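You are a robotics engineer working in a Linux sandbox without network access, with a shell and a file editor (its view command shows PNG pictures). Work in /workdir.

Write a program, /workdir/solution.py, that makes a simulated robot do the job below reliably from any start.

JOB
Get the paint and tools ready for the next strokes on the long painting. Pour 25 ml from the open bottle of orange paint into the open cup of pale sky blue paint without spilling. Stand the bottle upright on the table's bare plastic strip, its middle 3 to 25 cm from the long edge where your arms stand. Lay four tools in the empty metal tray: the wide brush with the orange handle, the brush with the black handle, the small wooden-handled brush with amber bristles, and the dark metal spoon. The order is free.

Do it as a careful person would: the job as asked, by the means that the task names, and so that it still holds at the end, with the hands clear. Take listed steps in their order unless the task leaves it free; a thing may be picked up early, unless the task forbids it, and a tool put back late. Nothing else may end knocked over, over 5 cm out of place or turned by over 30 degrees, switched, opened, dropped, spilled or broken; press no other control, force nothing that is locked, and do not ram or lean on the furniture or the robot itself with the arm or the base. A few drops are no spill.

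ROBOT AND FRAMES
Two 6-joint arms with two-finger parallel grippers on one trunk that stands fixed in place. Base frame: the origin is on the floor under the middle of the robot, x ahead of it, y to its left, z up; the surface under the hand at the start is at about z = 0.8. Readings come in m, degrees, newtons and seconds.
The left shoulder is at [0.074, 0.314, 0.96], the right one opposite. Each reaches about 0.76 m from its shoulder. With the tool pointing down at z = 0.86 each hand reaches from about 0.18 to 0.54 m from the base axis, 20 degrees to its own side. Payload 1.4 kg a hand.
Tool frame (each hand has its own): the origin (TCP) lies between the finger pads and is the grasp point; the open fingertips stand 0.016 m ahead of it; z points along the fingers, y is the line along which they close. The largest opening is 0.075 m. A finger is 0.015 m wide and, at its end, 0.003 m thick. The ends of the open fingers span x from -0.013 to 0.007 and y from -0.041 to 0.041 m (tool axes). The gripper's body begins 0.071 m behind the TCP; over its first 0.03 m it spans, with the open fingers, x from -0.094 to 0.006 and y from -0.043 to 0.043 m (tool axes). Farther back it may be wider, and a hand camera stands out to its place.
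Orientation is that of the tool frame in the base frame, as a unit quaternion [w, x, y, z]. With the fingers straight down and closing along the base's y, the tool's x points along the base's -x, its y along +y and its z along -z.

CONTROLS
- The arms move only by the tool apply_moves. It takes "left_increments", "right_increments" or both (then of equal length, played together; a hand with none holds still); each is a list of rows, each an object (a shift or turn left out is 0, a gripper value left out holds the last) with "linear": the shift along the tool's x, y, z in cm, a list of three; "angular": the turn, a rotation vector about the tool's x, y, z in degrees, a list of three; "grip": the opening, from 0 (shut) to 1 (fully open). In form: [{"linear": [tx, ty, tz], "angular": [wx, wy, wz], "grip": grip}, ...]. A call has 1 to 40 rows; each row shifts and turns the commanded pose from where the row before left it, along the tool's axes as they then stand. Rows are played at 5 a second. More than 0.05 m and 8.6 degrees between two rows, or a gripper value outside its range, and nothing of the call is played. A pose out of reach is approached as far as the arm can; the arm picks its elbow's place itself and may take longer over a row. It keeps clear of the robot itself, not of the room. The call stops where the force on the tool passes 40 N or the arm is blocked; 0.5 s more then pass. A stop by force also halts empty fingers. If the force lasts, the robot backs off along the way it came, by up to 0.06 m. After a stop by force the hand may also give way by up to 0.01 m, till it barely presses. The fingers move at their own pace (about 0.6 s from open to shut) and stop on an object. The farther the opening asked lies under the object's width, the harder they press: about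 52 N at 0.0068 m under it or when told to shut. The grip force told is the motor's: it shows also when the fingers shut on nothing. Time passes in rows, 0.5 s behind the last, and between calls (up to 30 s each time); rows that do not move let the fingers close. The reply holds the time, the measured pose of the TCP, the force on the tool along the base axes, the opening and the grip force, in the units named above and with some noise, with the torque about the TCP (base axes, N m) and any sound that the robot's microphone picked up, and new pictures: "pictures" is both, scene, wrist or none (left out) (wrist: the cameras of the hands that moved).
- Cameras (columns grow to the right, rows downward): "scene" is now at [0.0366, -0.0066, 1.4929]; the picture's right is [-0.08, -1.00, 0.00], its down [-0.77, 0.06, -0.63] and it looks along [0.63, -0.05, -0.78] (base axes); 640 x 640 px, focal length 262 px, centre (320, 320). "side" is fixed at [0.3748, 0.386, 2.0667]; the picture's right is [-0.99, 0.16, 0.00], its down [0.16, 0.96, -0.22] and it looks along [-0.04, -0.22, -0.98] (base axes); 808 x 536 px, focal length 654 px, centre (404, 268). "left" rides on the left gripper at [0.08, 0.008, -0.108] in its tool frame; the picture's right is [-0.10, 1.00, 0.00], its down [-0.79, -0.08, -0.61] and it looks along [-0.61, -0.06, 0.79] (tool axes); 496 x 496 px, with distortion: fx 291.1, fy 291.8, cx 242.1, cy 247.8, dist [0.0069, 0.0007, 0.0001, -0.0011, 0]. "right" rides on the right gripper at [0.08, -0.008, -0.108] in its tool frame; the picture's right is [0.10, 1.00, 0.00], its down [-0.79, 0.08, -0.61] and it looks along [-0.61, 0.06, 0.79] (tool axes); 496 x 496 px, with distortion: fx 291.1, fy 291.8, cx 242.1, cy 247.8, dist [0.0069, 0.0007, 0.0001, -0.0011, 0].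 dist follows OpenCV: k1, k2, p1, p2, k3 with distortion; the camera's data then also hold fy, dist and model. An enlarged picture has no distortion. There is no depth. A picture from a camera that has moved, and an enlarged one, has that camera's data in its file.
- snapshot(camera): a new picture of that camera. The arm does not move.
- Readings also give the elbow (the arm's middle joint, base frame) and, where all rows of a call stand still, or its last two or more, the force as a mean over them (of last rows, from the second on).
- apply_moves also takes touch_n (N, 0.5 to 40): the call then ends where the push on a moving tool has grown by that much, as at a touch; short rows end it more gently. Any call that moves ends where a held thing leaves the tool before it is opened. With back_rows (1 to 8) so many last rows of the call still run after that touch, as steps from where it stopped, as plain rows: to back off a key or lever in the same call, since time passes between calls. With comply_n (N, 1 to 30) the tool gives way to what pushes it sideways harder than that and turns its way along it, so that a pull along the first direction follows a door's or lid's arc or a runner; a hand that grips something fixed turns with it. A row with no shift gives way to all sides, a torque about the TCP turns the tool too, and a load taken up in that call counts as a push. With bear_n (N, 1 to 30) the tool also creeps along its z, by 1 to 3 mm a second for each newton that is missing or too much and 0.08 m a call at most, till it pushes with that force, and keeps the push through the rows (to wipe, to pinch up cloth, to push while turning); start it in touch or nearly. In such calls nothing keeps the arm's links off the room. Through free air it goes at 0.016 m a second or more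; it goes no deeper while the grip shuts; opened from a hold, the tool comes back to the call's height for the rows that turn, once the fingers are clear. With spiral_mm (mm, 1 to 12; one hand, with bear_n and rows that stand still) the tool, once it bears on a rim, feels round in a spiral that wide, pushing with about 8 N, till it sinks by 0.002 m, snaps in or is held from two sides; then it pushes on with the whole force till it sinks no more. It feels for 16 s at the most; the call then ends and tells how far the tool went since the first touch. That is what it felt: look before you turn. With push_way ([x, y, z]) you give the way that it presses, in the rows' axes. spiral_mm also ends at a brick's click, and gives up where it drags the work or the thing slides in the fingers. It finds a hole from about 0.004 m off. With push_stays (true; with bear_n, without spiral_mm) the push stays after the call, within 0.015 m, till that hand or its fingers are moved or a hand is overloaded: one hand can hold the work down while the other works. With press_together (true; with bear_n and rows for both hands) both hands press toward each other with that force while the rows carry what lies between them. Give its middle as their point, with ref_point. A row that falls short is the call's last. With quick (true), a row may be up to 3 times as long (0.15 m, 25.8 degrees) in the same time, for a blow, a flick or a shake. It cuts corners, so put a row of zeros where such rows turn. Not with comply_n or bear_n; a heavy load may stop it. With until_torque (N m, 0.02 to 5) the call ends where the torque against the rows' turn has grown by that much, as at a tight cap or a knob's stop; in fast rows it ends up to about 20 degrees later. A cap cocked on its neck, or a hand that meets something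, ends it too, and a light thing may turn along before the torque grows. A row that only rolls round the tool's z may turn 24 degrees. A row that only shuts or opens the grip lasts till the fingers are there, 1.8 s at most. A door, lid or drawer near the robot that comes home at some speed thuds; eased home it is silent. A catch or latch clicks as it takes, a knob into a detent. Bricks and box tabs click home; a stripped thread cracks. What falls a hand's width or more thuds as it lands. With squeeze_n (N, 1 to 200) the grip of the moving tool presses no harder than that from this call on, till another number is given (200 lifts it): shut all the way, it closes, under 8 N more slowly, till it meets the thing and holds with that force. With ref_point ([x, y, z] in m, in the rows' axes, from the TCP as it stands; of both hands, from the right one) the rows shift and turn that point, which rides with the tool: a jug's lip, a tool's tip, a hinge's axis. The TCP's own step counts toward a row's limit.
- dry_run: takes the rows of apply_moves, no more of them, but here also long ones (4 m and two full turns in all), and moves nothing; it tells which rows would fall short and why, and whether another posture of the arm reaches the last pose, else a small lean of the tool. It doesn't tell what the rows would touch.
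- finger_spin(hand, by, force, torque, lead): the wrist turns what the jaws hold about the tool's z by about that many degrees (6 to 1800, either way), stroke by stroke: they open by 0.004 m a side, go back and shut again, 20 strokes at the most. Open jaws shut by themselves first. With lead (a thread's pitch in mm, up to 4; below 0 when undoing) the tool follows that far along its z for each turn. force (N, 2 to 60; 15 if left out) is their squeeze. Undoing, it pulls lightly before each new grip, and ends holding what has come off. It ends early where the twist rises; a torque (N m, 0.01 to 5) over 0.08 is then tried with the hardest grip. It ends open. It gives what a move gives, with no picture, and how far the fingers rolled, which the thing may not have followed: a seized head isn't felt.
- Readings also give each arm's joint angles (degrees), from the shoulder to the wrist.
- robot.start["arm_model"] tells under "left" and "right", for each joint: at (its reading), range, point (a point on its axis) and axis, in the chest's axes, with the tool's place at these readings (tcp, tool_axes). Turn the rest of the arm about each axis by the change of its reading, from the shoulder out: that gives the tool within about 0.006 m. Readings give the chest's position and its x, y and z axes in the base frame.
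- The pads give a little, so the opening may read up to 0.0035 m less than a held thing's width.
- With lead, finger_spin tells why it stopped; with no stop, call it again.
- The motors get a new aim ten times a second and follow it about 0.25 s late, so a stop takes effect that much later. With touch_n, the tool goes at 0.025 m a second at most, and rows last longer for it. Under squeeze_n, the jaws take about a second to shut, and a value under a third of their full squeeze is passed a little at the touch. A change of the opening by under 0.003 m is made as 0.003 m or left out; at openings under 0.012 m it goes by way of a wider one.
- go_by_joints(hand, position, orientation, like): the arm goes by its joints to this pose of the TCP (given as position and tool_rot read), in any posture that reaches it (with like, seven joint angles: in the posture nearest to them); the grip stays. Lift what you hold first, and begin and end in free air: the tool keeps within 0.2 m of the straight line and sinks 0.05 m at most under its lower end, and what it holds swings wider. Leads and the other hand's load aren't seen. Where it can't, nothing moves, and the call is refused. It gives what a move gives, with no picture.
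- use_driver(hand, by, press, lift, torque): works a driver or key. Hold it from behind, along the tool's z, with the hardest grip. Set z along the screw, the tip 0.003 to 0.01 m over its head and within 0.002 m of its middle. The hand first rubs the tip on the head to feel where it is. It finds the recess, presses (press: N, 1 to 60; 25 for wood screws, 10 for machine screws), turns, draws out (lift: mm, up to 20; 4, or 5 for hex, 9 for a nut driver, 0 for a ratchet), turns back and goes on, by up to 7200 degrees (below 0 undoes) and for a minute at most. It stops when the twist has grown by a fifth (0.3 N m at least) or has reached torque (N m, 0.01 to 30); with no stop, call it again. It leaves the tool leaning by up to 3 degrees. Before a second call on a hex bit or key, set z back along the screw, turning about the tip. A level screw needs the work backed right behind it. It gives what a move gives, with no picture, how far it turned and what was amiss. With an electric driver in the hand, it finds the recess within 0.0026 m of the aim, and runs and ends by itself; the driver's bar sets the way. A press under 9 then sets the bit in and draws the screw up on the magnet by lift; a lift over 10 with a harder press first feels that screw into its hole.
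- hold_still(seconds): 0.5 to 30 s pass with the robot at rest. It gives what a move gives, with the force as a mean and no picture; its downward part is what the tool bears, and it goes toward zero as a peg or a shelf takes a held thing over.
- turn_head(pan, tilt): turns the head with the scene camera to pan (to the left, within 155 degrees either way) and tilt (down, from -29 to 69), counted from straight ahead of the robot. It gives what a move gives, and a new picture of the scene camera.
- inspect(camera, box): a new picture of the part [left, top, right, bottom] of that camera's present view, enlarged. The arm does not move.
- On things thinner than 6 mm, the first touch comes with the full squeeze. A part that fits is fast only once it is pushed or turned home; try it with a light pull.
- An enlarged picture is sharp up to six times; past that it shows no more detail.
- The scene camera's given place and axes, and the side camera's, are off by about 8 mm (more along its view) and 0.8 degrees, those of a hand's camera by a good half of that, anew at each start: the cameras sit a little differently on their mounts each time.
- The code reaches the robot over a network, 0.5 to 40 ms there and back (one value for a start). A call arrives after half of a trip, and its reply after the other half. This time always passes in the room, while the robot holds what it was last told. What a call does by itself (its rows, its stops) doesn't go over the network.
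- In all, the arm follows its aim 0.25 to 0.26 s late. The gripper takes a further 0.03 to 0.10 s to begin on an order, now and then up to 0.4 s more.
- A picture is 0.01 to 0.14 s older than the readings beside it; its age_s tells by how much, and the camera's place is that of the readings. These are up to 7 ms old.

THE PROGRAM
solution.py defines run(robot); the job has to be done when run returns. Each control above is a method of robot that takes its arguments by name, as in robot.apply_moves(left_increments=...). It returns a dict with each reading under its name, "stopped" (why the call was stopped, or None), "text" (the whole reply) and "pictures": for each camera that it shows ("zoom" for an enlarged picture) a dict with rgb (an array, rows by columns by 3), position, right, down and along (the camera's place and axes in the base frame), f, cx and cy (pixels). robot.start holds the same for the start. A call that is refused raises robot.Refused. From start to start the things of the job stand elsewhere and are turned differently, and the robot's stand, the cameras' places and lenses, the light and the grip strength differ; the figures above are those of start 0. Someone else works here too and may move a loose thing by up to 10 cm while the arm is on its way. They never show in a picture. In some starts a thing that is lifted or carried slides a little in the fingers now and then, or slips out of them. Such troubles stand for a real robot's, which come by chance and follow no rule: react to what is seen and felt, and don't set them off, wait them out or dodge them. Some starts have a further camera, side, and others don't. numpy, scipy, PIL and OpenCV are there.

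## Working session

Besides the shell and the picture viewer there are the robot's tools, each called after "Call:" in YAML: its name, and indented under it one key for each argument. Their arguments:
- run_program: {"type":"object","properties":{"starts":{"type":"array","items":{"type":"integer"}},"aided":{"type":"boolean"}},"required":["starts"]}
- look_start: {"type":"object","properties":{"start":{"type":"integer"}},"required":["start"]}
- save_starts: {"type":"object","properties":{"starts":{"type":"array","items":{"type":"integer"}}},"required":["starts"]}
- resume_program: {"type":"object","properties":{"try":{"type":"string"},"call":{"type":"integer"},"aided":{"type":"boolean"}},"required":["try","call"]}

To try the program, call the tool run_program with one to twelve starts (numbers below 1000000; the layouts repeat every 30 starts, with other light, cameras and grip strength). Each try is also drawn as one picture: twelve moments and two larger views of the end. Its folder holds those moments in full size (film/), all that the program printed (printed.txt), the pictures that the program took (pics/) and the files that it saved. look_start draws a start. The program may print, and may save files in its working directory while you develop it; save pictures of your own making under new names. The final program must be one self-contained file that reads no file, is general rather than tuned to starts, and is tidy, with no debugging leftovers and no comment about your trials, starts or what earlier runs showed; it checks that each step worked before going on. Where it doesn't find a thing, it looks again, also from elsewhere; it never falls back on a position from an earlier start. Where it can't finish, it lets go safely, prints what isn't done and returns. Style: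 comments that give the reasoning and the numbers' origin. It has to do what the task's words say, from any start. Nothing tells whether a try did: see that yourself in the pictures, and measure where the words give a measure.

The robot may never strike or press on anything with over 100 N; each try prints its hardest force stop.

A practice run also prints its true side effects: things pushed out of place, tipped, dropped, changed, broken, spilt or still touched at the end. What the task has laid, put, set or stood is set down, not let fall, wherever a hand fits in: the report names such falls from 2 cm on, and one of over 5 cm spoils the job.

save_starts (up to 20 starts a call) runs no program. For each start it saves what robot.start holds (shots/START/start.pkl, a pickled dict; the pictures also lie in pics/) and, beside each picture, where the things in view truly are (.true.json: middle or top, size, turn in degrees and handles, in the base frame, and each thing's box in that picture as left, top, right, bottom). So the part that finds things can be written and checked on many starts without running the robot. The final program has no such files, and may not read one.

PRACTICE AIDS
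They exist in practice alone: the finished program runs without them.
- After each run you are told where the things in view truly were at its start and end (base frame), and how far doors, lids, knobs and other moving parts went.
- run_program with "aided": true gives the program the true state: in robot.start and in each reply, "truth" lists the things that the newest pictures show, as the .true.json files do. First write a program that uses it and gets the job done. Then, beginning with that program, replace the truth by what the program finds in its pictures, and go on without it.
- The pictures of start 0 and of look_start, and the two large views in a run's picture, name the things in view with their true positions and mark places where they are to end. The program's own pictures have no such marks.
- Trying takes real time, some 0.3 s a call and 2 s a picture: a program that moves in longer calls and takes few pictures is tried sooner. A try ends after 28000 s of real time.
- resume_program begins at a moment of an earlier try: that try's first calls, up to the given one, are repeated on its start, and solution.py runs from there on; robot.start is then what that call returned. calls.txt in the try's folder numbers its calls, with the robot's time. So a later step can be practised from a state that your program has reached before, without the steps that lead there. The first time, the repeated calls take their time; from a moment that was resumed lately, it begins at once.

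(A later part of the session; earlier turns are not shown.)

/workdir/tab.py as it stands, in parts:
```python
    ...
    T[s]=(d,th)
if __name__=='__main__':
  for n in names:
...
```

View /workdir/m1.png

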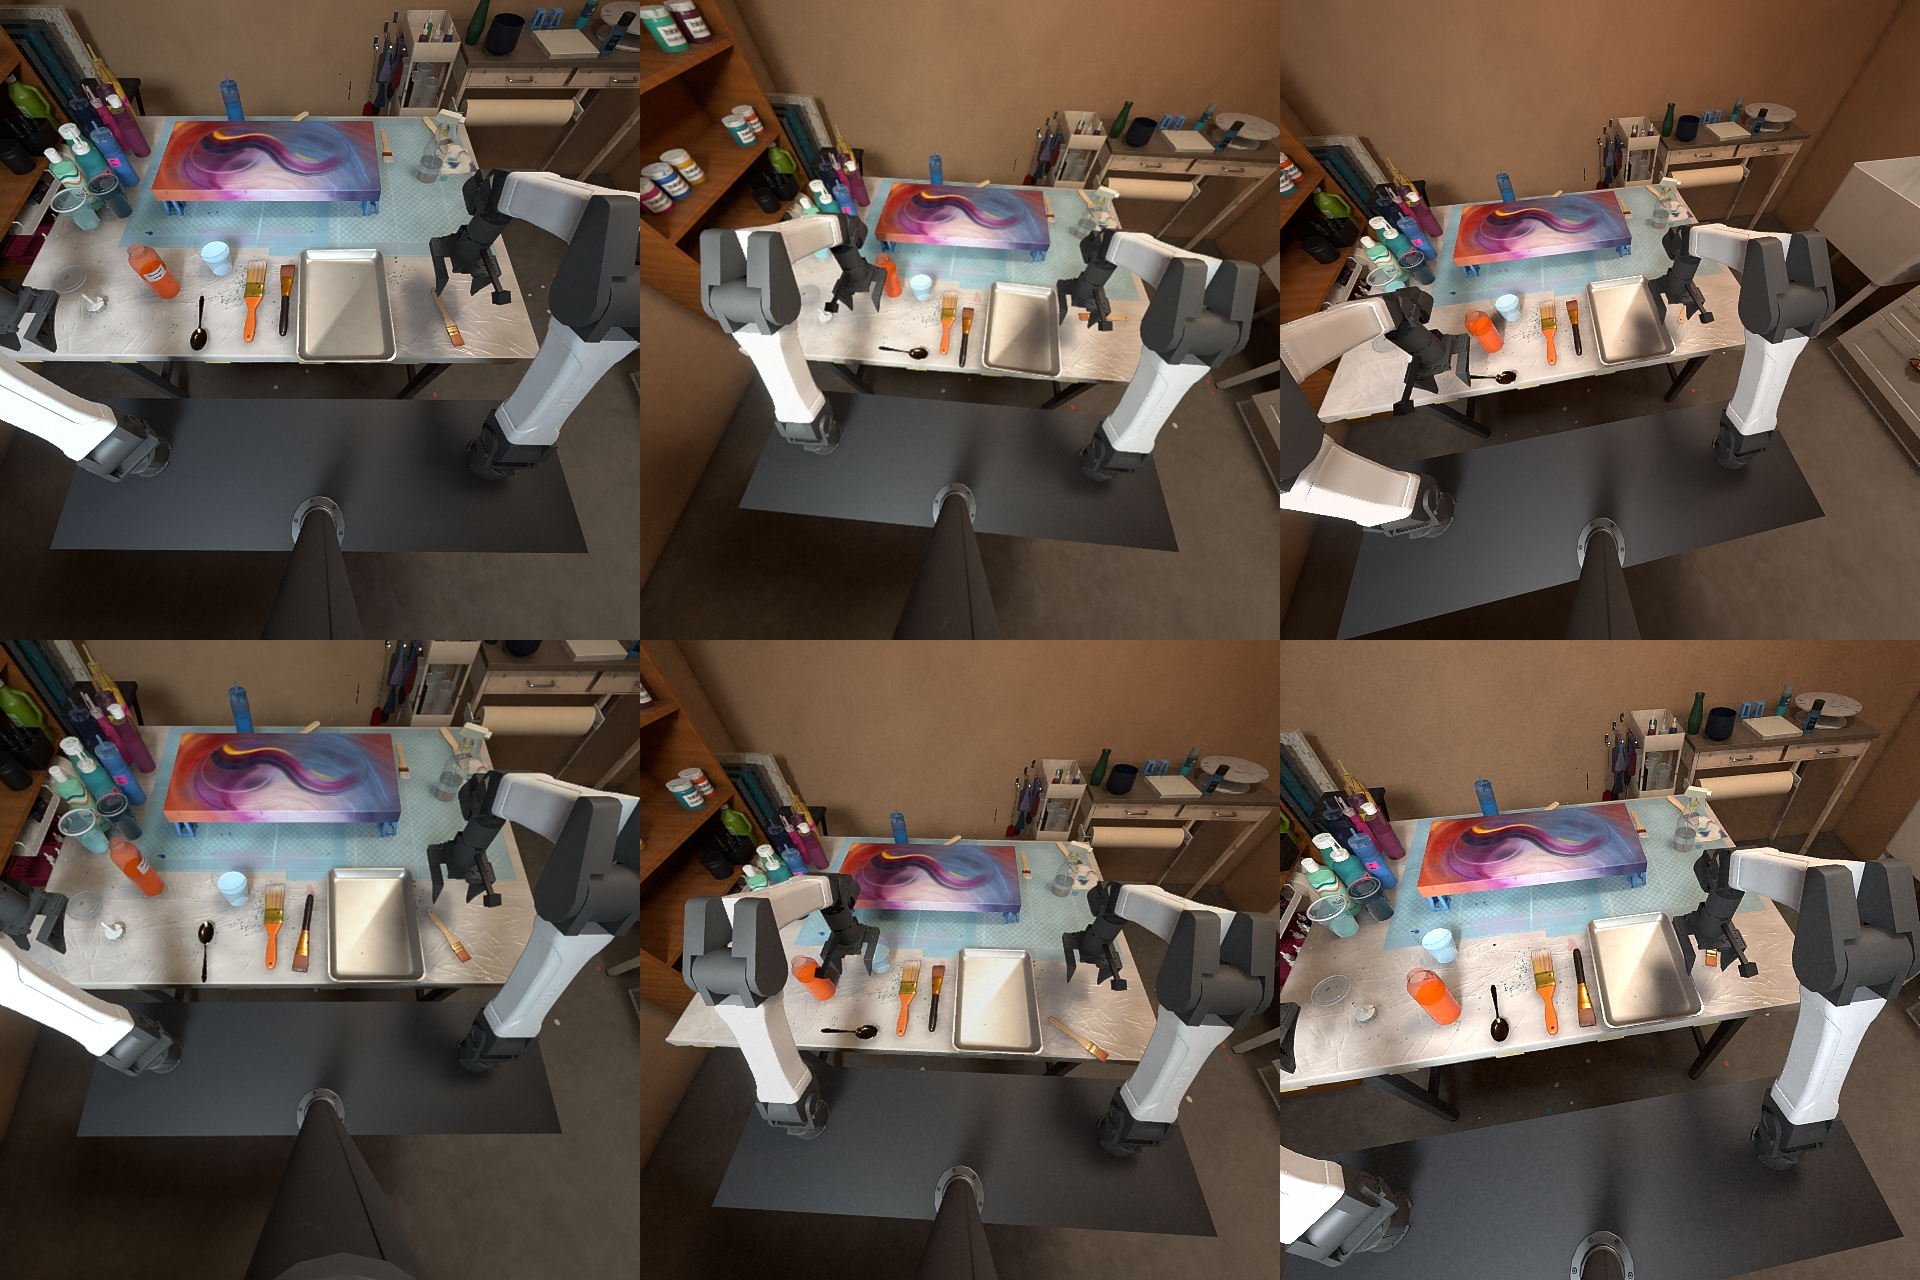

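```bash
cd /workdir; cat > solution.py <<'E'
import numpy as np, json
def proj(p,X):
    d=np.array(X)-p['position']; z=d@p['along']
    return np.array([p['cx']+p['f']*(d@p['right'])/z,p['cy']+p['f']*(d@p['down'])/z])
def run(robot):
    s=robot.start
    print([k for k in s]); print(dir(robot))
    tr=s['truth']; print(type(tr)); print(str(tr)[:1500])
    th={t['name']:t for t in (tr if isinstance(tr,list) else tr['things'])}
    p=s['pictures']['scene']
    for n in ['orange squeeze bottle','sky blue paint cup']:
        u=proj(p,th[n]['centre'])
        r=robot.inspect(camera='scene',box=[int(u[0]-50),int(u[1]-50),int(u[0]+50),int(u[1]+50)])
        print(r['text']); print({k:(v if k!='rgb' else v.shape) for k,v in r['pictures']['zoom'].items()})
    u=proj(p,th['wide orange brush']['centre'])
    r=robot.inspect(camera='scene',box=[int(u[0]-100),int(u[1]-60),int(u[0]+100),int(u[1]+60)])
    print({k:(v if k!='rgb' else v.shape) for k,v in r['pictures']['zoom'].items()})
    r=robot.inspect(camera='scene',box=[0,0,640,640])
    print({k:(v if k!='rgb' else v.shape) for k,v in r['pictures']['zoom'].items()})
    r=robot.apply_moves(left_increments=[{'linear':[0,0,-3]}]*5,pictures='both')
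    print(r['text']); print([k for k in r])
    r=robot.dry_run(left_increments=[{'linear':[-50,0,0]},{'linear':[0,0,-5]}])
    print(r)
    r=robot.hold_still(seconds=1)
    print(r['text'])
E
```

```text
(no output)
```

Call:
run_program:
  starts: [1]
  aided: true

```text
start 1: the program ran to its end; ended at 3 s after 7 calls; force stops 0; side effects: none; picture: runs/003_start1/film.png
truly, at the start (base frame, m): orange squeeze bottle middle [0.45, 0.386, 0.879], turned -46.0 degrees; sky blue paint cup middle [0.52, 0.26, 0.847], turned -90.0 degrees; bare front strip top [0.41, 0.131, 0.8], turned -90.0 degrees; wide orange brush middle [0.421, 0.165, 0.809], turned 0.0 degrees; metal drip tray middle [0.409, -0.057, 0.811], turned -179.0 degrees; black mop brush middle [0.421, 0.086, 0.81], turned 0.0 degrees; small amber brush middle [0.377, -0.305, 0.804], turned -168.0 degrees; old spoon middle [0.355, 0.287, 0.803], turned 8.0 degrees; orange nozzle tip middle [0.4, 0.55, 0.851], turned -90.0 degrees; orange nozzle cap middle [0.4, 0.55, 0.826], turned -90.0 degrees; sky blue cup lid middle [0.48, 0.65, 0.803], turned -90.0 degrees; canvas riser middle [0.73, -0.142, 0.83], turned -76.0 degrees; aqua cup lid middle [0.673, 0.663, 0.886], turned 10.0 degrees; aqua paint cup middle [0.673, 0.663, 0.843], turned 10.0 degrees
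truly, at the end (base frame, m): orange squeeze bottle middle [0.45, 0.386, 0.879], turned -46.0 degrees; sky blue paint cup middle [0.52, 0.26, 0.847], turned -90.0 degrees; bare front strip top [0.41, 0.131, 0.8], turned -90.0 degrees; wide orange brush middle [0.421, 0.165, 0.809], turned 0.0 degrees; metal drip tray middle [0.409, -0.057, 0.811], turned -179.0 degrees; black mop brush middle [0.421, 0.086, 0.81], turned 0.0 degrees; small amber brush middle [0.377, -0.305, 0.804], turned -168.0 degrees; old spoon middle [0.355, 0.287, 0.803], turned 8.0 degrees; orange nozzle tip middle [0.4, 0.55, 0.851], turned -90.0 degrees; orange nozzle cap middle [0.4, 0.55, 0.826], turned -90.0 degrees; sky blue cup lid middle [0.48, 0.65, 0.803], turned -90.0 degrees; canvas riser middle [0.73, -0.142, 0.83], turned -76.0 degrees; aqua cup lid middle [0.673, 0.663, 0.886], turned 10.0 degrees
ky blue paint cup', 'centre': [0.52, 0.26, 0.847], 'size': [0.079, 0.079, 0.094], 'yaw': -90.0, 'tilt': 0, 'foot_top_z': [0.8, 0.894]}, {'name': 'bare front strip', 'top': [0.41, 0.131, 0.8], 'size': [1.16, 0.25], 'yaw': -90.0}, {'name': 'wide orange brush', 'centre': [0.421, 0.165, 0.809], 'size': [0.236, 0.05, 0.018], 'yaw': 0.0, 'tilt': 2, 'foot_top_z': [0.799, 0.819]}, {'name': 'metal drip tray', 'centre': [0.409, -0.057, 0.811], 'size': [0.305, 0.215, 0.022], 'yaw': -179.0, 'tilt': 0, 'foot_top_z': [0.8, 0.822]}, {'name': 'black mop brush', 'centre': [0.421, 0.086, 0.81], 'size': [0.21, 0.038, 0.021], 'yaw': 0.0, 'tilt': 4, 'foot_top_z': [0.794, 0.826]}, {'name': 'small amber brush', 'centre': [0.377, -0.305, 0.804], 'size': [0.164, 0.028, 0.008], 'yaw': -168.0, 'tilt': 1, 'foot_top_z': [0.799, 0.809]}, {'name': 'old spoon', 'centre': [0.355, 0.287, 0.803], 'size': [0.155, 0.039,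 0.011], 'yaw': 8.0, 'tilt': 4, 'foot_top_z': [0.791, 0.814]}, {'name': 'orange nozzle tip', 'centre': [0.4, 0.55, 0.851], 'size': [0.01, 0.009, 0.011], 'yaw': -90.0, 'tilt': 0, 'foot_top_z': [0.846, 0.857]}, {'name': 'orange nozzle cap', 'centre': [0.4, 0.55, 0.826], 'size': [0.041, 0.041, 0.053], 'yaw': -90.0, 'tilt': 0, 'foot_top_z': [0.8, 0.853]}, {'name': 'sky blue cup lid', 'centre': [0.48, 0.65, 0.803], 'size': [0.086, 0.086, 0.007], 'yaw': -90.0, 'tilt': 0, 'foot_top_z': [0.8, 0.807]}, {'name': 'canvas riser', 'centre': [0.73, -0.142, 0.83], 'size': [0.045, 0.045, 0.06], 'yaw': -76.0, 'tilt': 0, 'foot_top_z': [0.8, 0.86]}, {'name': 'aqua cup lid', 'centre': [0.673, 0.663, 0.886], 'size': [0.088, 0.088, 0.007], 'yaw': 10.0, 'tilt': 0, 'foot_top_z': [0.882, 0.889]}], 'pictures': {}}
time: 3.3
left_position: [0.2562, 0.5909, 1.0134]
left_tool_rot: [0.0, -0.002, 1.0, 0.008]
left_force: [-1.4, -2.8, -2.7]
left_mean force: [-1.68, -2.54, -1.82]
left_moment: [0.07, 0.01, 0.0]
left_grip_width: 0.0751
left_grip_force: 0.1
left_joint angles: [-50.2, 24.1, 0.0, 67.6, 87.6, 90.6, -50.0]
left_elbow: [0.1419, 0.398, 1.2009]
right_position: [0.3967, -0.3028, 0.8843]
right_tool_rot: [-0.001, 0.0, 1.0, -0.003]
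right_force: [-0.3, -0.5, 0.4]
right_mean force: [-0.05, 0.01, -0.15]
right_moment: [-0.01, -0.02, 0.0]
right_grip_width: 0.0751
right_grip_force: 0.0
right_joint angles: [-0.3, 26.8, 0.0, 93.3, 60.0, 90.3, -0.3]
right_elbow: [0.1992, -0.301, 1.1959]
chest position: [0.0001, 0.0001, 0.96]
chest axes: [[1.0, 0.0, 0.0], [0.0, 1.0, 0.0], [0.0, 0.0, 1.0]]
head pan, tilt: [0.3, 62.9]
```

```bash
cd /workdir; ls -R runs/003_start1; cat runs/003_start1/calls.txt; cut -c1-700 runs/003_start1/printed.txt | head -60
```

```text
runs/003_start1:
calls.txt
film
film.png
pics
printed.txt
solution.py

runs/003_start1/film:
00_0s.png
01_0s.png
02_0s.png
03_2s.png
04_2s.png
05_2s.png
06_2s.png
07_2s.png
08_2s.png
09_3s.png
10_3s.png
11_3s.png

runs/003_start1/pics:
000_left.json
000_left.png
000_right.json
000_right.png
000_scene.json
000_scene.png
000_side.json
000_side.png
001_zoom.json
001_zoom.png
002_zoom.json
002_zoom.png
003_zoom.json
003_zoom.png
004_zoom.json
004_zoom.png
005_left.json
005_left.png
005_scene.json
005_scene.png
1 0.1 s inspect
2 0.1 s inspect
3 0.2 s inspect
4 0.2 s inspect
5 1.8 s apply_moves
6 1.8 s dry_run
7 3.3 s hold_still
['stopped', 'text', 'time', 'left_position', 'left_tool_rot', 'left_force', 'left_moment', 'left_grip_width', 'left_grip_force', 'left_joint angles', 'left_elbow', 'right_position', 'right_tool_rot', 'right_force', 'right_moment', 'right_grip_width', 'right_grip_force', 'right_joint angles', 'right_elbow', 'chest position', 'chest axes', 'head pan, tilt', 'truth', 'pictures', 'arm_model']
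['Refused', '__class__', '__delattr__', '__dict__', '__dir__', '__doc__', '__eq__', '__firstlineno__', '__format__', '__ge__', '__getattr__', '__getattribute__', '__getstate__', '__gt__', '__hash__', '__init__', '__init_subclass__', '__le__', '__lt__', '__module__', '__ne__', '__new__', '__reduce__', '__reduce_ex__', '__repr__', '__setattr__', '__sizeof__', '__static_attributes__', '__str__', '__subclasshook__', '__weakref__', '_answer', '_n', 'start']
<class 'list'>
[{'name': 'orange squeeze bottle', 'centre': [0.45, 0.386, 0.879], 'size': [0.06, 0.06, 0.158], 'yaw': -46.0, 'tilt': 0, 'foot_top_z': [0.8, 0.958]}, {'name': 'sky blue paint cup', 'centre': [0.52, 0.26, 0.847], 'size': [0.079, 0.079, 0.094], 'yaw': -90.0, 'tilt': 0, 'foot_top_z': [0.8, 0.894]}, {'name': 'bare front strip', 'top': [0.41, 0.131, 0.8], 'size': [1.16, 0.25], 'yaw': -90.0}, {'name': 'wide orange brush', 'centre': [0.421, 0.165, 0.809], 'size': [0.236, 0.05, 0.018], 'yaw': 0.0, 'tilt': 2, 'foot_top_z': [0.799, 0.819]}, {'name': 'metal drip tray', 'centre': [0.409, -0.057, 0.811], 'size': [0.305, 0.215, 0.022], 'yaw': -179.0, 'tilt': 0, 'foot_top_z': [0.8, 0.822]}, {'name': 'black
6.40 times; it has an f, cx and cy of its own
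{'position': array([2.2000e-02, 3.0000e-04, 1.4769e+00]), 'right': array([ 0.0045, -1.    ,  0.    ]), 'down': array([-0.8902, -0.004 , -0.4556]), 'along': array([ 0.4556,  0.002 , -0.8902]), 'f': 1967.5, 'cx': 1363.2, 'cy': 620.8, 'age_s': 0.037, 'rgb': (640, 640, 3)}
6.40 times; it has an f, cx and cy of its own
{'position': array([2.2000e-02, 3.0000e-04, 1.4769e+00]), 'right': array([ 0.0045, -1.    ,  0.    ]), 'down': array([-0.8902, -0.004 , -0.4556]), 'along': array([ 0.4556,  0.002 , -0.8902]), 'f': 1967.5, 'cx': 966.4, 'cy': 716.8, 'age_s': 0.044, 'rgb': (640, 640, 3)}
{'position': array([2.2000e-02, 3.0000e-04, 1.4769e+00]), 'right': array([ 0.0045, -1.    ,  0.    ]), 'down': array([-0.8902, -0.004 , -0.4556]), 'along': array([ 0.4556,  0.002 , -0.8902]), 'f': 983.7, 'cx': 528.0, 'cy': 387.2, 'age_s': 0.038, 'rgb': (640, 640, 3)}
{'position': array([2.2000e-02, 3.0000e-04, 1.4769e+00]), 'right': array([ 0.0045, -1.    ,  0.    ]), 'down': array([-0.8902, -0.004 , -0.4556]), 'along': array([ 0.4556,  0.002 , -0.8902]), 'f': 307.4, 'cx': 320.0, 'cy': 320.0, 'age_s': 0.044, 'rgb': (640, 640, 3)}
time: 1.8
left_position: [0.2562, 0.5908, 1.0134]
left_tool_rot: [-0.001, -0.002, 1.0, 0.008]
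left_force: [-1.1, -2.9, -2.8]
left_moment: [0.04, -0.02, -0.01]
left_grip_width: 0.0751
left_grip_force: 0.0
left_joint angles: [-50.2, 24.1, 0.0, 67.6, 87.6, 90.6, -50.0]
left_elbow: [0.1419, 0.398, 1.2009]
left hand out of reach, approached as far as the arm can: row 5 (row 5: joint 4 at its end (1 is at the shoulder); short by 0.024 m and 0.0 degrees)
right_position: [0.3967, -0.3028, 0.8843]
right_tool_rot: [-0.001, 0.0, 1.0, -0.003]
right_force: [0.4, -0.1, 0.6]
right_moment: [-0.05, 0.01, -0.04]
right_grip_width: 0.0751
right_grip_force: 0.2
right_joint angles: [-0.3, 26.8, 0.0, 93.3, 60.0, 90.3, -0.3]
right_elbow: [0.1992, -0.301, 1.1959]
left joints allow a turn about the tool's z of: [60.0, -10.0]
chest position: [0.0001, 0.0001, 0.96]
chest axes: [[1.0, 0.0, 0.0], [0.0, 1.0, 0.0], [0.0, 0.0, 1.0]]
head pan, tilt: [0.3, 62.9]
['stopped', 'text', 'time', 'left_position', 'left_tool_rot', 'left_force', 'left_moment', 'left_grip_width', 'left_grip_force', 'left_joint angles', 'left_elbow', 'left hand out of reach, approached as far as the arm can', 'right_position', 'right_tool_rot', 'right_force', 'right_moment', 'right_grip_width', 'right_grip_force', 'right_joint angles', 'right_elbow', "left joints allow a turn about the tool's z of", 'chest position', 'chest axes', 'head pan, tilt', 'truth', 'pictures']
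{'stopped': None, 'text': 'left hand would fall short: row 1, 2 (row 1: joint 4 at its end (1 is at the shoulder); short by 0.491 m and 0.0 degrees; no clear posture reaches the last pose from here)', 'left hand would fall short': 'row 1, 2 (row 1: joint 4 at its end (1 is at the shoulder); short by 0.491 m and 0.0 degrees; no clear posture reaches the last pose from here)', 'truth': [{'name': 'orange squeeze bottle', 'centre': [0.45, 0.386, 0.879], 'size': [0.06, 0.06, 0.158], 'yaw': -46.0, 'tilt': 0, 'foot_top_z': [0.8, 0.958]}, {'name': 'sky blue paint cup', 'centre': [0.52, 0.26, 0.847], 'size': [0.079, 0.079, 0.094], 'yaw': -90.0, 'tilt': 0, 'foot_top_z': [0.8, 0.894]}, {'name': 'bare f
time: 3.3
left_position: [0.2562, 0.5909, 1.0134]
left_tool_rot: [0.0, -0.002, 1.0, 0.008]
left_force: [-1.4, -2.8, -2.7]
left_mean force: [-1.68, -2.54, -1.82]
left_moment: [0.07, 0.01, 0.0]
left_grip_width: 0.0751
left_grip_force: 0.1
left_joint angles: [-50.2, 24.1, 0.0, 67.6, 87.6, 90.6, -50.0]
left_elbow: [0.1419, 0.398, 1.2009]
right_position: [0.3967, -0.3028, 0.8843]
right_tool_rot: [-0.001, 0.0, 1.0, -0.003]
right_force: [-0.3, -0.5, 0.4]
right_mean force: [-0.05, 0.01, -0.15]
right_moment: [-0.01, -0.02, 0.0]
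right_grip_width: 0.0751
right_grip_force: 0.0
right_joint angles: [-0.3, 26.8, 0.0, 93.3, 60.0, 90.3, -0.3]
right_elbow: [0.1992, -0.301, 1.1959]
chest position: [0.0001, 0.0001, 0.96]
chest axes: [[1.0, 0.0, 0.0], [0.0, 1.0, 0.0], [0.0, 0.0, 1.0]]
head pan, tilt: [0.3, 62.9]
```

```bash
cd /workdir; cat > mont.py <<'E'
import sys,cv2,numpy as np
def mont(files,out,cols=3,size=None,label=True):
    ims=[cv2.imread(f) if isinstance(f,str) else f for f in files]
    if size: ims=[cv2.resize(i,(size,int(size*i.shape[0]/i.shape[1])),interpolation=cv2.INTER_AREA if size<i.shape[1] else cv2.INTER_CUBIC) for i in ims]
    H=max(i.shape[0] for i in ims);W=max(i.shape[1] for i in ims)
    rows=(len(ims)+cols-1)//cols
    M=np.zeros((rows*H,cols*W,3),np.uint8)
    for k,i in enumerate(ims):
        r,c=divmod(k,cols); M[r*H:r*H+i.shape[0],c*W:c*W+i.shape[1]]=i
        if label and isinstance(files[k],str):
            p=files[k].split('/'); cv2.putText(M,(p[-3] if len(p)>2 else '')+' '+p[-1][:-4],(c*W+3,r*H+14),0,0.45,(0,255,255),1)
    cv2.imwrite(out,M)
if __name__=='__main__':
    mont(sys.argv[3:],'m.png',int(sys.argv[1]),int(sys.argv[2]) or None)
E
python3 mont.py 3 0 runs/003_start1/pics/00[123]_zoom.png
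```

```text
(no output)
```

View /workdir/m.png

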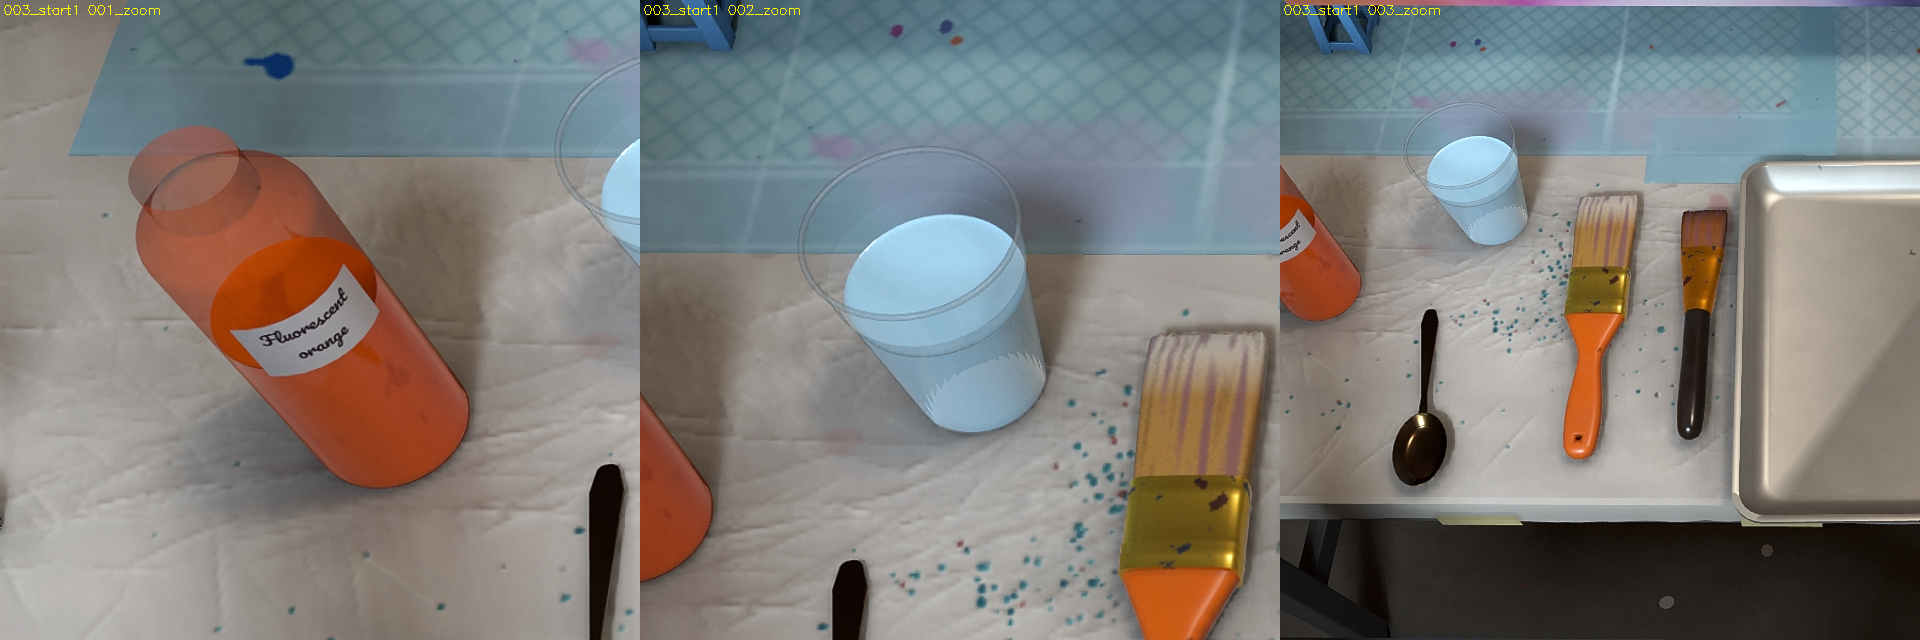

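```bash
mkdir -p /workdir/dev; cd /workdir/dev; cat > kin0.py <<'E'
import numpy as np, cv2, math
from scipy.spatial.transform import Rotation as Rot
UP=np.array([0,0,1.0])
def unit(v): 
    v=np.asarray(v,float); return v/np.linalg.norm(v)
def rot(axis,deg): return Rot.from_rotvec(unit(axis)*math.radians(deg)).as_matrix()
def quat_R(q): return Rot.from_quat([q[1],q[2],q[3],q[0]]).as_matrix()
def R_quat(R):
    q=Rot.from_matrix(R).as_quat(); return [float(q[3]),float(q[0]),float(q[1]),float(q[2])]
def rvec(R): return np.degrees(Rot.from_matrix(R).as_rotvec())
DOWN=np.diag([-1.,1,-1])
def tool_R(yaw,lean,side=0):
    return rot(UP,yaw)@rot([1,0,0],side)@rot([0,1,0],-lean)@DOWN
class Kin:
    def __init__(s,model,chest):
        keep=[0,1,3,4,5,6]
        s.at=np.array(model['at'])[keep]; s.rng=np.array(model['range'])[keep]
        s.pt=np.array(model['point'])[keep]+chest; s.ax=np.array([unit(model['axis'][i]) for i in keep])
        s.tcp=np.array(model['tcp'])+chest; s.R0=np.array(model['tool_axes']).T
    def fk(s,q):
        R=np.eye(3);t=np.zeros(3);pts=[]
        for i in range(6):
            pts.append(R@s.pt[i]+t)
            Ri=rot(s.ax[i],q[i]-s.at[i])
            t=t+R@(s.pt[i]-Ri@s.pt[i]); R=R@Ri
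        return R@s.tcp+t,R@s.R0,pts
def ik(p,R,side):
    """angles in the robot's convention; side +1 left"""
    W=p-0.1666*R[:,2]-0.0437*R[:,0]
    d=W-np.array([0.06,0.3*side,0.96])
    az=math.atan2(d[1],d[0]); e=np.array([math.cos(az),math.sin(az),0]); n=np.array([-e[1],e[0],0])
    z=R[:,2]; pitch=math.atan2(-z[2],z@e); out=math.asin(np.clip(z@n,-1,1))
    a=e*math.cos(pitch)-UP*math.sin(pitch); x0=np.cross(n,a); y0=np.cross(z,x0)
    roll=math.atan2(R[:,0]@y0,R[:,0]@x0)
    r=d@e-0.02-0.074*math.cos(pitch); h=d[2]+0.074*math.sin(pitch)
    L1,L2=0.264,0.2523; D=math.hypot(r,h)
    if D>L1+L2 or D<0.02: return None
    A=math.acos((L1*L1+D*D-L2*L2)/(2*L1*D)); B=math.acos((L1*L1+L2*L2-D*D)/(2*L1*L2))
    q2=90-math.degrees(math.atan2(h,r)+A); q3=180-math.degrees(B)+13.76
    q4=math.degrees(pitch)+90-q2-q3
    return np.array([-side*math.degrees(az),q2,q3,q4,90+side*math.degrees(out),-side*math.degrees(roll)])
E
cd /workdir; python3 -c "
import sys; sys.path.insert(0,'dev')
from kin0 import *
import pickle
d=pickle.load(open('shots/0/start.pkl','rb'))
np.set_printoptions(precision=4,suppress=True)
for h,sd in (('left',1),('right',-1)):
    K=Kin(d['arm_model'][h],np.array([0,0,.96]))
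    p,R,pts=K.fk([0,0,90,0,90,0]); print(p,R,np.array(pts))
    for q in ([10,20,100,30,110,40],[-30,50,120,-30,60,-80]):
        p,R,_=K.fk(q); print(q,ik(p,R,sd))
"
```

```text
[0.5653 0.3    1.24  ] [[ 0.0001  0.0001  1.    ]
 [-0.      1.     -0.0001]
 [-1.      0.      0.0001]] [[0.06   0.3    0.9191]
 [0.0799 0.3    0.96  ]
 [0.08   0.3    1.224 ]
 [0.325  0.2999 1.284 ]
 [0.399  0.3    1.3235]
 [0.4343 0.2999 1.284 ]]
[10, 20, 100, 30, 110, 40] [ 10.0456  19.9066 100.1141  29.9849 110.0209  40.0398]
[-30, 50, 120, -30, 60, -80] [-30.0597  49.9711 120.0262 -29.9737  59.9575 -80.0545]
[ 0.5654 -0.3     1.24  ] [[ 0.0001 -0.0002  1.    ]
 [ 0.0001  1.      0.0002]
 [-1.      0.0001  0.0001]] [[ 0.06   -0.3     0.9191]
 [ 0.08   -0.2999  0.96  ]
 [ 0.08   -0.3     1.224 ]
 [ 0.325  -0.2999  1.284 ]
 [ 0.3991 -0.3     1.3235]
 [ 0.4343 -0.3     1.284 ]]
[10, 20, 100, 30, 110, 40] [ 10.036   19.9239 100.0929  29.9887 110.0123  40.0361]
[-30, 50, 120, -30, 60, -80] [-30.0499  49.9728 120.0238 -29.9751  59.9595 -80.0432]
```

```bash
cd /workdir; cat > dev/exp0.py <<'E'
def proj(p,X):
    d=np.array(X)-p['position']; z=d@p['along']
    return np.array([p['cx']+p['f']*(d@p['right'])/z,p['cy']+p['f']*(d@p['down'])/z])
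np.set_printoptions(precision=4,suppress=True,linewidth=200)
def rows_between(p0,R0,p1,R1,step=0.03,ang=6):
    rv=Rot.from_matrix(R0.T@R1).as_rotvec()
    n=max(1,math.ceil(np.linalg.norm(p1-p0)/step),math.ceil(math.degrees(np.linalg.norm(rv))/ang))
    rows=[];R=R0
    for i in range(n):
        rows.append({'linear':list(R.T@(p1-p0)/n*100),'angular':list(np.degrees(rv/n))})
        R=R@Rot.from_rotvec(rv/n).as_matrix()
    return rows
def run(robot):
    r=robot.start
    h='right'
    cp=np.array(r[h+'_position']);cR=quat_R(r[h+'_tool_rot'])
    def go(p,R,**k):
        nonlocal cp,cR
        p=np.array(p,float)
        r=robot.apply_moves(**{h+'_increments':rows_between(cp,cR,p,R)},**k)
        cp,cR=p,R
        print('t',r['time'],'tgt',p,'err mm',(np.array(r[h+'_position'])-p)*1000,'ang',rvec(quat_R(r[h+'_tool_rot'])@R.T).round(2),'F',r[h+'_force'],r['stopped'],r[h+'_joint angles'],[k for k in r if 'reach' in k])
        return r
    go([0.4,-0.3,0.98],tool_R(0,10))
    for i in range(3): go([0.4,-0.3,0.98],tool_R(0,10))
    for i in range(6): go([0.4,-0.3,0.98-0.001*(i+1)],tool_R(0,10))
    for i in range(6): go([0.4,-0.3+0.001*(i+1),0.974],tool_R(0,10))
    go([0.5,-0.3,1.0],tool_R(0,40),pictures='both')
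    go([0.55,-0.15,1.0],tool_R(15,60),pictures='both')
    go([0.5,-0.1,1.05],tool_R(30,90),pictures='both')
    p=r['pictures']['side']
    u=proj(p,[0.44,-0.13,1.05]); robot.inspect(camera='side',box=[int(u[0]-100),max(0,int(u[1]-100)),int(u[0]+100),max(0,int(u[1]-100))+200])
    p=r['pictures']['scene']
    u=proj(p,[0.44,-0.13,1.05]); robot.inspect(camera='scene',box=[int(u[0]-100),int(u[1]-100),int(u[0]+100),int(u[1]+100)])
    R=tool_R(30,90)
    go([0.5,-0.1,1.05],R@rot([0,0,1],90),pictures='both')
    p=r['pictures']['side']
    u=proj(p,[0.44,-0.13,1.05]); robot.inspect(camera='side',box=[int(u[0]-100),max(0,int(u[1]-100)),int(u[0]+100),max(0,int(u[1]-100))+200])
    for i in range(10): go([0.5,-0.1,1.05],R@rot([0,0,1],90+0.3*(i+1)))
    for i in range(10): go([0.5,-0.1,1.05],R@rot([0,0,1],93-0.5*(i+1)))
    go([0.4,-0.3,0.98],tool_R(0,10))
    go([0.35,-0.42,0.85],tool_R(0,0),pictures='wrist')
    for i in range(16): 
        go([0.35,-0.42,0.835-0.003*i],tool_R(0,0))
    go([0.35,-0.42,0.85],tool_R(0,0))
    r=go([0.35,-0.42,0.79],tool_R(0,0),touch_n=3); print(r['text'])
    r=robot.apply_moves(right_increments=[{'linear':[0,0,-3]}]); print(r['right_position'])
E
cat dev/kin0.py dev/exp0.py > solution.py
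```

```text
(no output)
```

Call:
run_program:
  starts: [1]

```text
start 1: the program ran to its end; ended at 57 s after 64 calls; force stops 0; side effects: none; picture: runs/004_start1/film.png
truly, at the start (base frame, m): orange squeeze bottle middle [0.45, 0.386, 0.879], turned -46.0 degrees; sky blue paint cup middle [0.52, 0.26, 0.847], turned -90.0 degrees; bare front strip top [0.41, 0.131, 0.8], turned -90.0 degrees; wide orange brush middle [0.421, 0.165, 0.809], turned 0.0 degrees; metal drip tray middle [0.409, -0.057, 0.811], turned -179.0 degrees; black mop brush middle [0.421, 0.086, 0.81], turned 0.0 degrees; small amber brush middle [0.377, -0.305, 0.804], turned -168.0 degrees; old spoon middle [0.355, 0.287, 0.803], turned 8.0 degrees; orange nozzle tip middle [0.4, 0.55, 0.851], turned -90.0 degrees; orange nozzle cap middle [0.4, 0.55, 0.826], turned -90.0 degrees; sky blue cup lid middle [0.48, 0.65, 0.803], turned -90.0 degrees; canvas riser middle [0.73, -0.142, 0.83], turned -76.0 degrees; aqua cup lid middle [0.673, 0.663, 0.886], turned 10.0 degrees; aqua paint cup middle [0.673, 0.663, 0.843], turned 10.0 degrees
truly, at the end (base frame, m): orange squeeze bottle middle [0.45, 0.386, 0.879], turned -46.0 degrees; sky blue paint cup middle [0.52, 0.26, 0.847], turned -90.0 degrees; bare front strip top [0.41, 0.131, 0.8], turned -90.0 degrees; wide orange brush middle [0.421, 0.165, 0.809], turned 0.0 degrees; metal drip tray middle [0.409, -0.057, 0.811], turned -179.0 degrees; black mop brush middle [0.421, 0.086, 0.81], turned 0.0 degrees; small amber brush middle [0.377, -0.305, 0.804], turned -168.0 degrees; old spoon middle [0.355, 0.287, 0.803], turned 8.0 degrees; orange nozzle tip middle [0.4, 0.55, 0.851], turned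 -90.0 degrees; orange nozzle cap middle [0.4, 0.55, 0.826], turned -90.0 degrees; sky blue cup lid middle [0.48, 0.65, 0.803], turned -90.0 degrees; aqua cup lid middle [0.673, 0.663, 0.886], turned 10.0 degrees; aqua paint cup middle [0.673, 0.663, 0.843], turned 10.0 degrees
truly, parts that move: spray trigger turns from 0 (shut) to 20 (open) degrees: -0 at the start, -0 to -0 on the way, -0 at the end
9.6 tgt [ 0.35  -0.42   0.808] err mm [1.4 0.7 7.9] ang [-0.34 -0.57  0.  ] F [0.8, 0.8, 4.1] None [-19.6, 27.5, 0.0, 109.3, 42.5, 90.1, -19.5] []
t 50.3 tgt [ 0.35  -0.42   0.805] err mm [ 1.4  0.7 10.8] ang [-0.34 -0.57  0.  ] F [-0.8, 1.3, 6.3] None [-19.6, 27.5, 0.0, 109.3, 42.5, 90.1, -19.5] []
t 51.1 tgt [ 0.35  -0.42   0.802] err mm [ 1.4  0.6 13.7] ang [-0.34 -0.57  0.  ] F [0.2, 0.5, 7.5] None [-19.6, 27.5, 0.0, 109.3, 42.5, 90.1, -19.5] []
t 51.8 tgt [ 0.35  -0.42   0.799] err mm [ 1.4  0.6 16.6] ang [-0.34 -0.57  0.  ] F [-0.1, 1.1, 9.6] None [-19.6, 27.5, 0.0, 109.3, 42.5, 90.1, -19.6] []
t 52.6 tgt [ 0.35  -0.42   0.796] err mm [ 1.6  0.5 19.3] ang [-0.34 -0.57  0.  ] F [1.4, 0.4, 10.5] None [-19.6, 27.5, 0.0, 109.4, 42.4, 90.1, -19.6] []
t 53.3 tgt [ 0.35  -0.42   0.793] err mm [ 1.5  0.5 22.1] ang [-0.34 -0.57  0.  ] F [-0.4, 1.2, 14.2] None [-19.6, 27.6, 0.0, 109.4, 42.4, 90.1, -19.6] []
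t 54.0 tgt [ 0.35 -0.42  0.79] err mm [ 1.5  0.5 25.1] ang [-0.34 -0.57  0.  ] F [-1.1, 1.5, 15.2] None [-19.6, 27.6, 0.0, 109.4, 42.4, 90.1, -19.6] []
t 55.2 tgt [ 0.35 -0.42  0.85] err mm [-3.6  3.3 -3.9] ang [0.23 0.8  0.11] F [-2.1, 0.1, -2.9] None [-19.4, 24.4, 0.0, 106.4, 50.0, 90.1, -19.5] []
t 56.1 tgt [ 0.35 -0.42  0.79] err mm [-2.3  3.6 56. ] ang [0.11 0.57 0.23] F [1.5, -0.5, 0.2] stopped in row 1 (right hand): the force on the tool changed by as much as was asked; the commanded pose now lies on the row's line, as far along as the tool got [-19.3, 24.4, 0.0, 106.3, 49.8, 90.1, -19.5] []
time: 56.1
left_position: [0.2561, 0.593, 0.8872]
left_tool_rot: [-0.001, -0.001, 1.0, 0.007]
left_force: [0.8, -0.2, 0.3]
left_moment: [0.03, 0.02, 0.01]
left_grip_width: 0.0751
left_grip_force: 0.0
left_joint angles: [-50.4, 25.7, 0.0, 94.3, 59.4, 90.6, -50.3]
left_elbow: [0.1459, 0.404, 1.198]
right_position: [0.3477, -0.4164, 0.846]
right_tool_rot: [-0.005, -0.002, 1.0, 0.001]
right_force: [1.5, -0.5, 0.2]
right_moment: [0.0, 0.02, 0.01]
right_grip_width: 0.0751
right_grip_force: 0.1
right_joint angles: [-19.3, 24.4, 0.0, 106.3, 49.8, 90.1, -19.5]
right_elbow: [0.182, -0.3432, 1.2]
right joints allow a turn about the tool's z of: [140.0, -100.0]
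chest position: [0.0001, 0.0001, 0.96]
chest axes: [[1.0, 0.0, 0.0], [0.0, 1.0, 0.0], [0.0, 0.0, 1.0]]
head pan, tilt: [0.3, 62.9]
stopped in row 1 (right hand): the force on the tool changed by as much as was asked; the commanded pose now lies on the row's line, as far along as the tool got
[0.3452, -0.4166, 0.8703]
```

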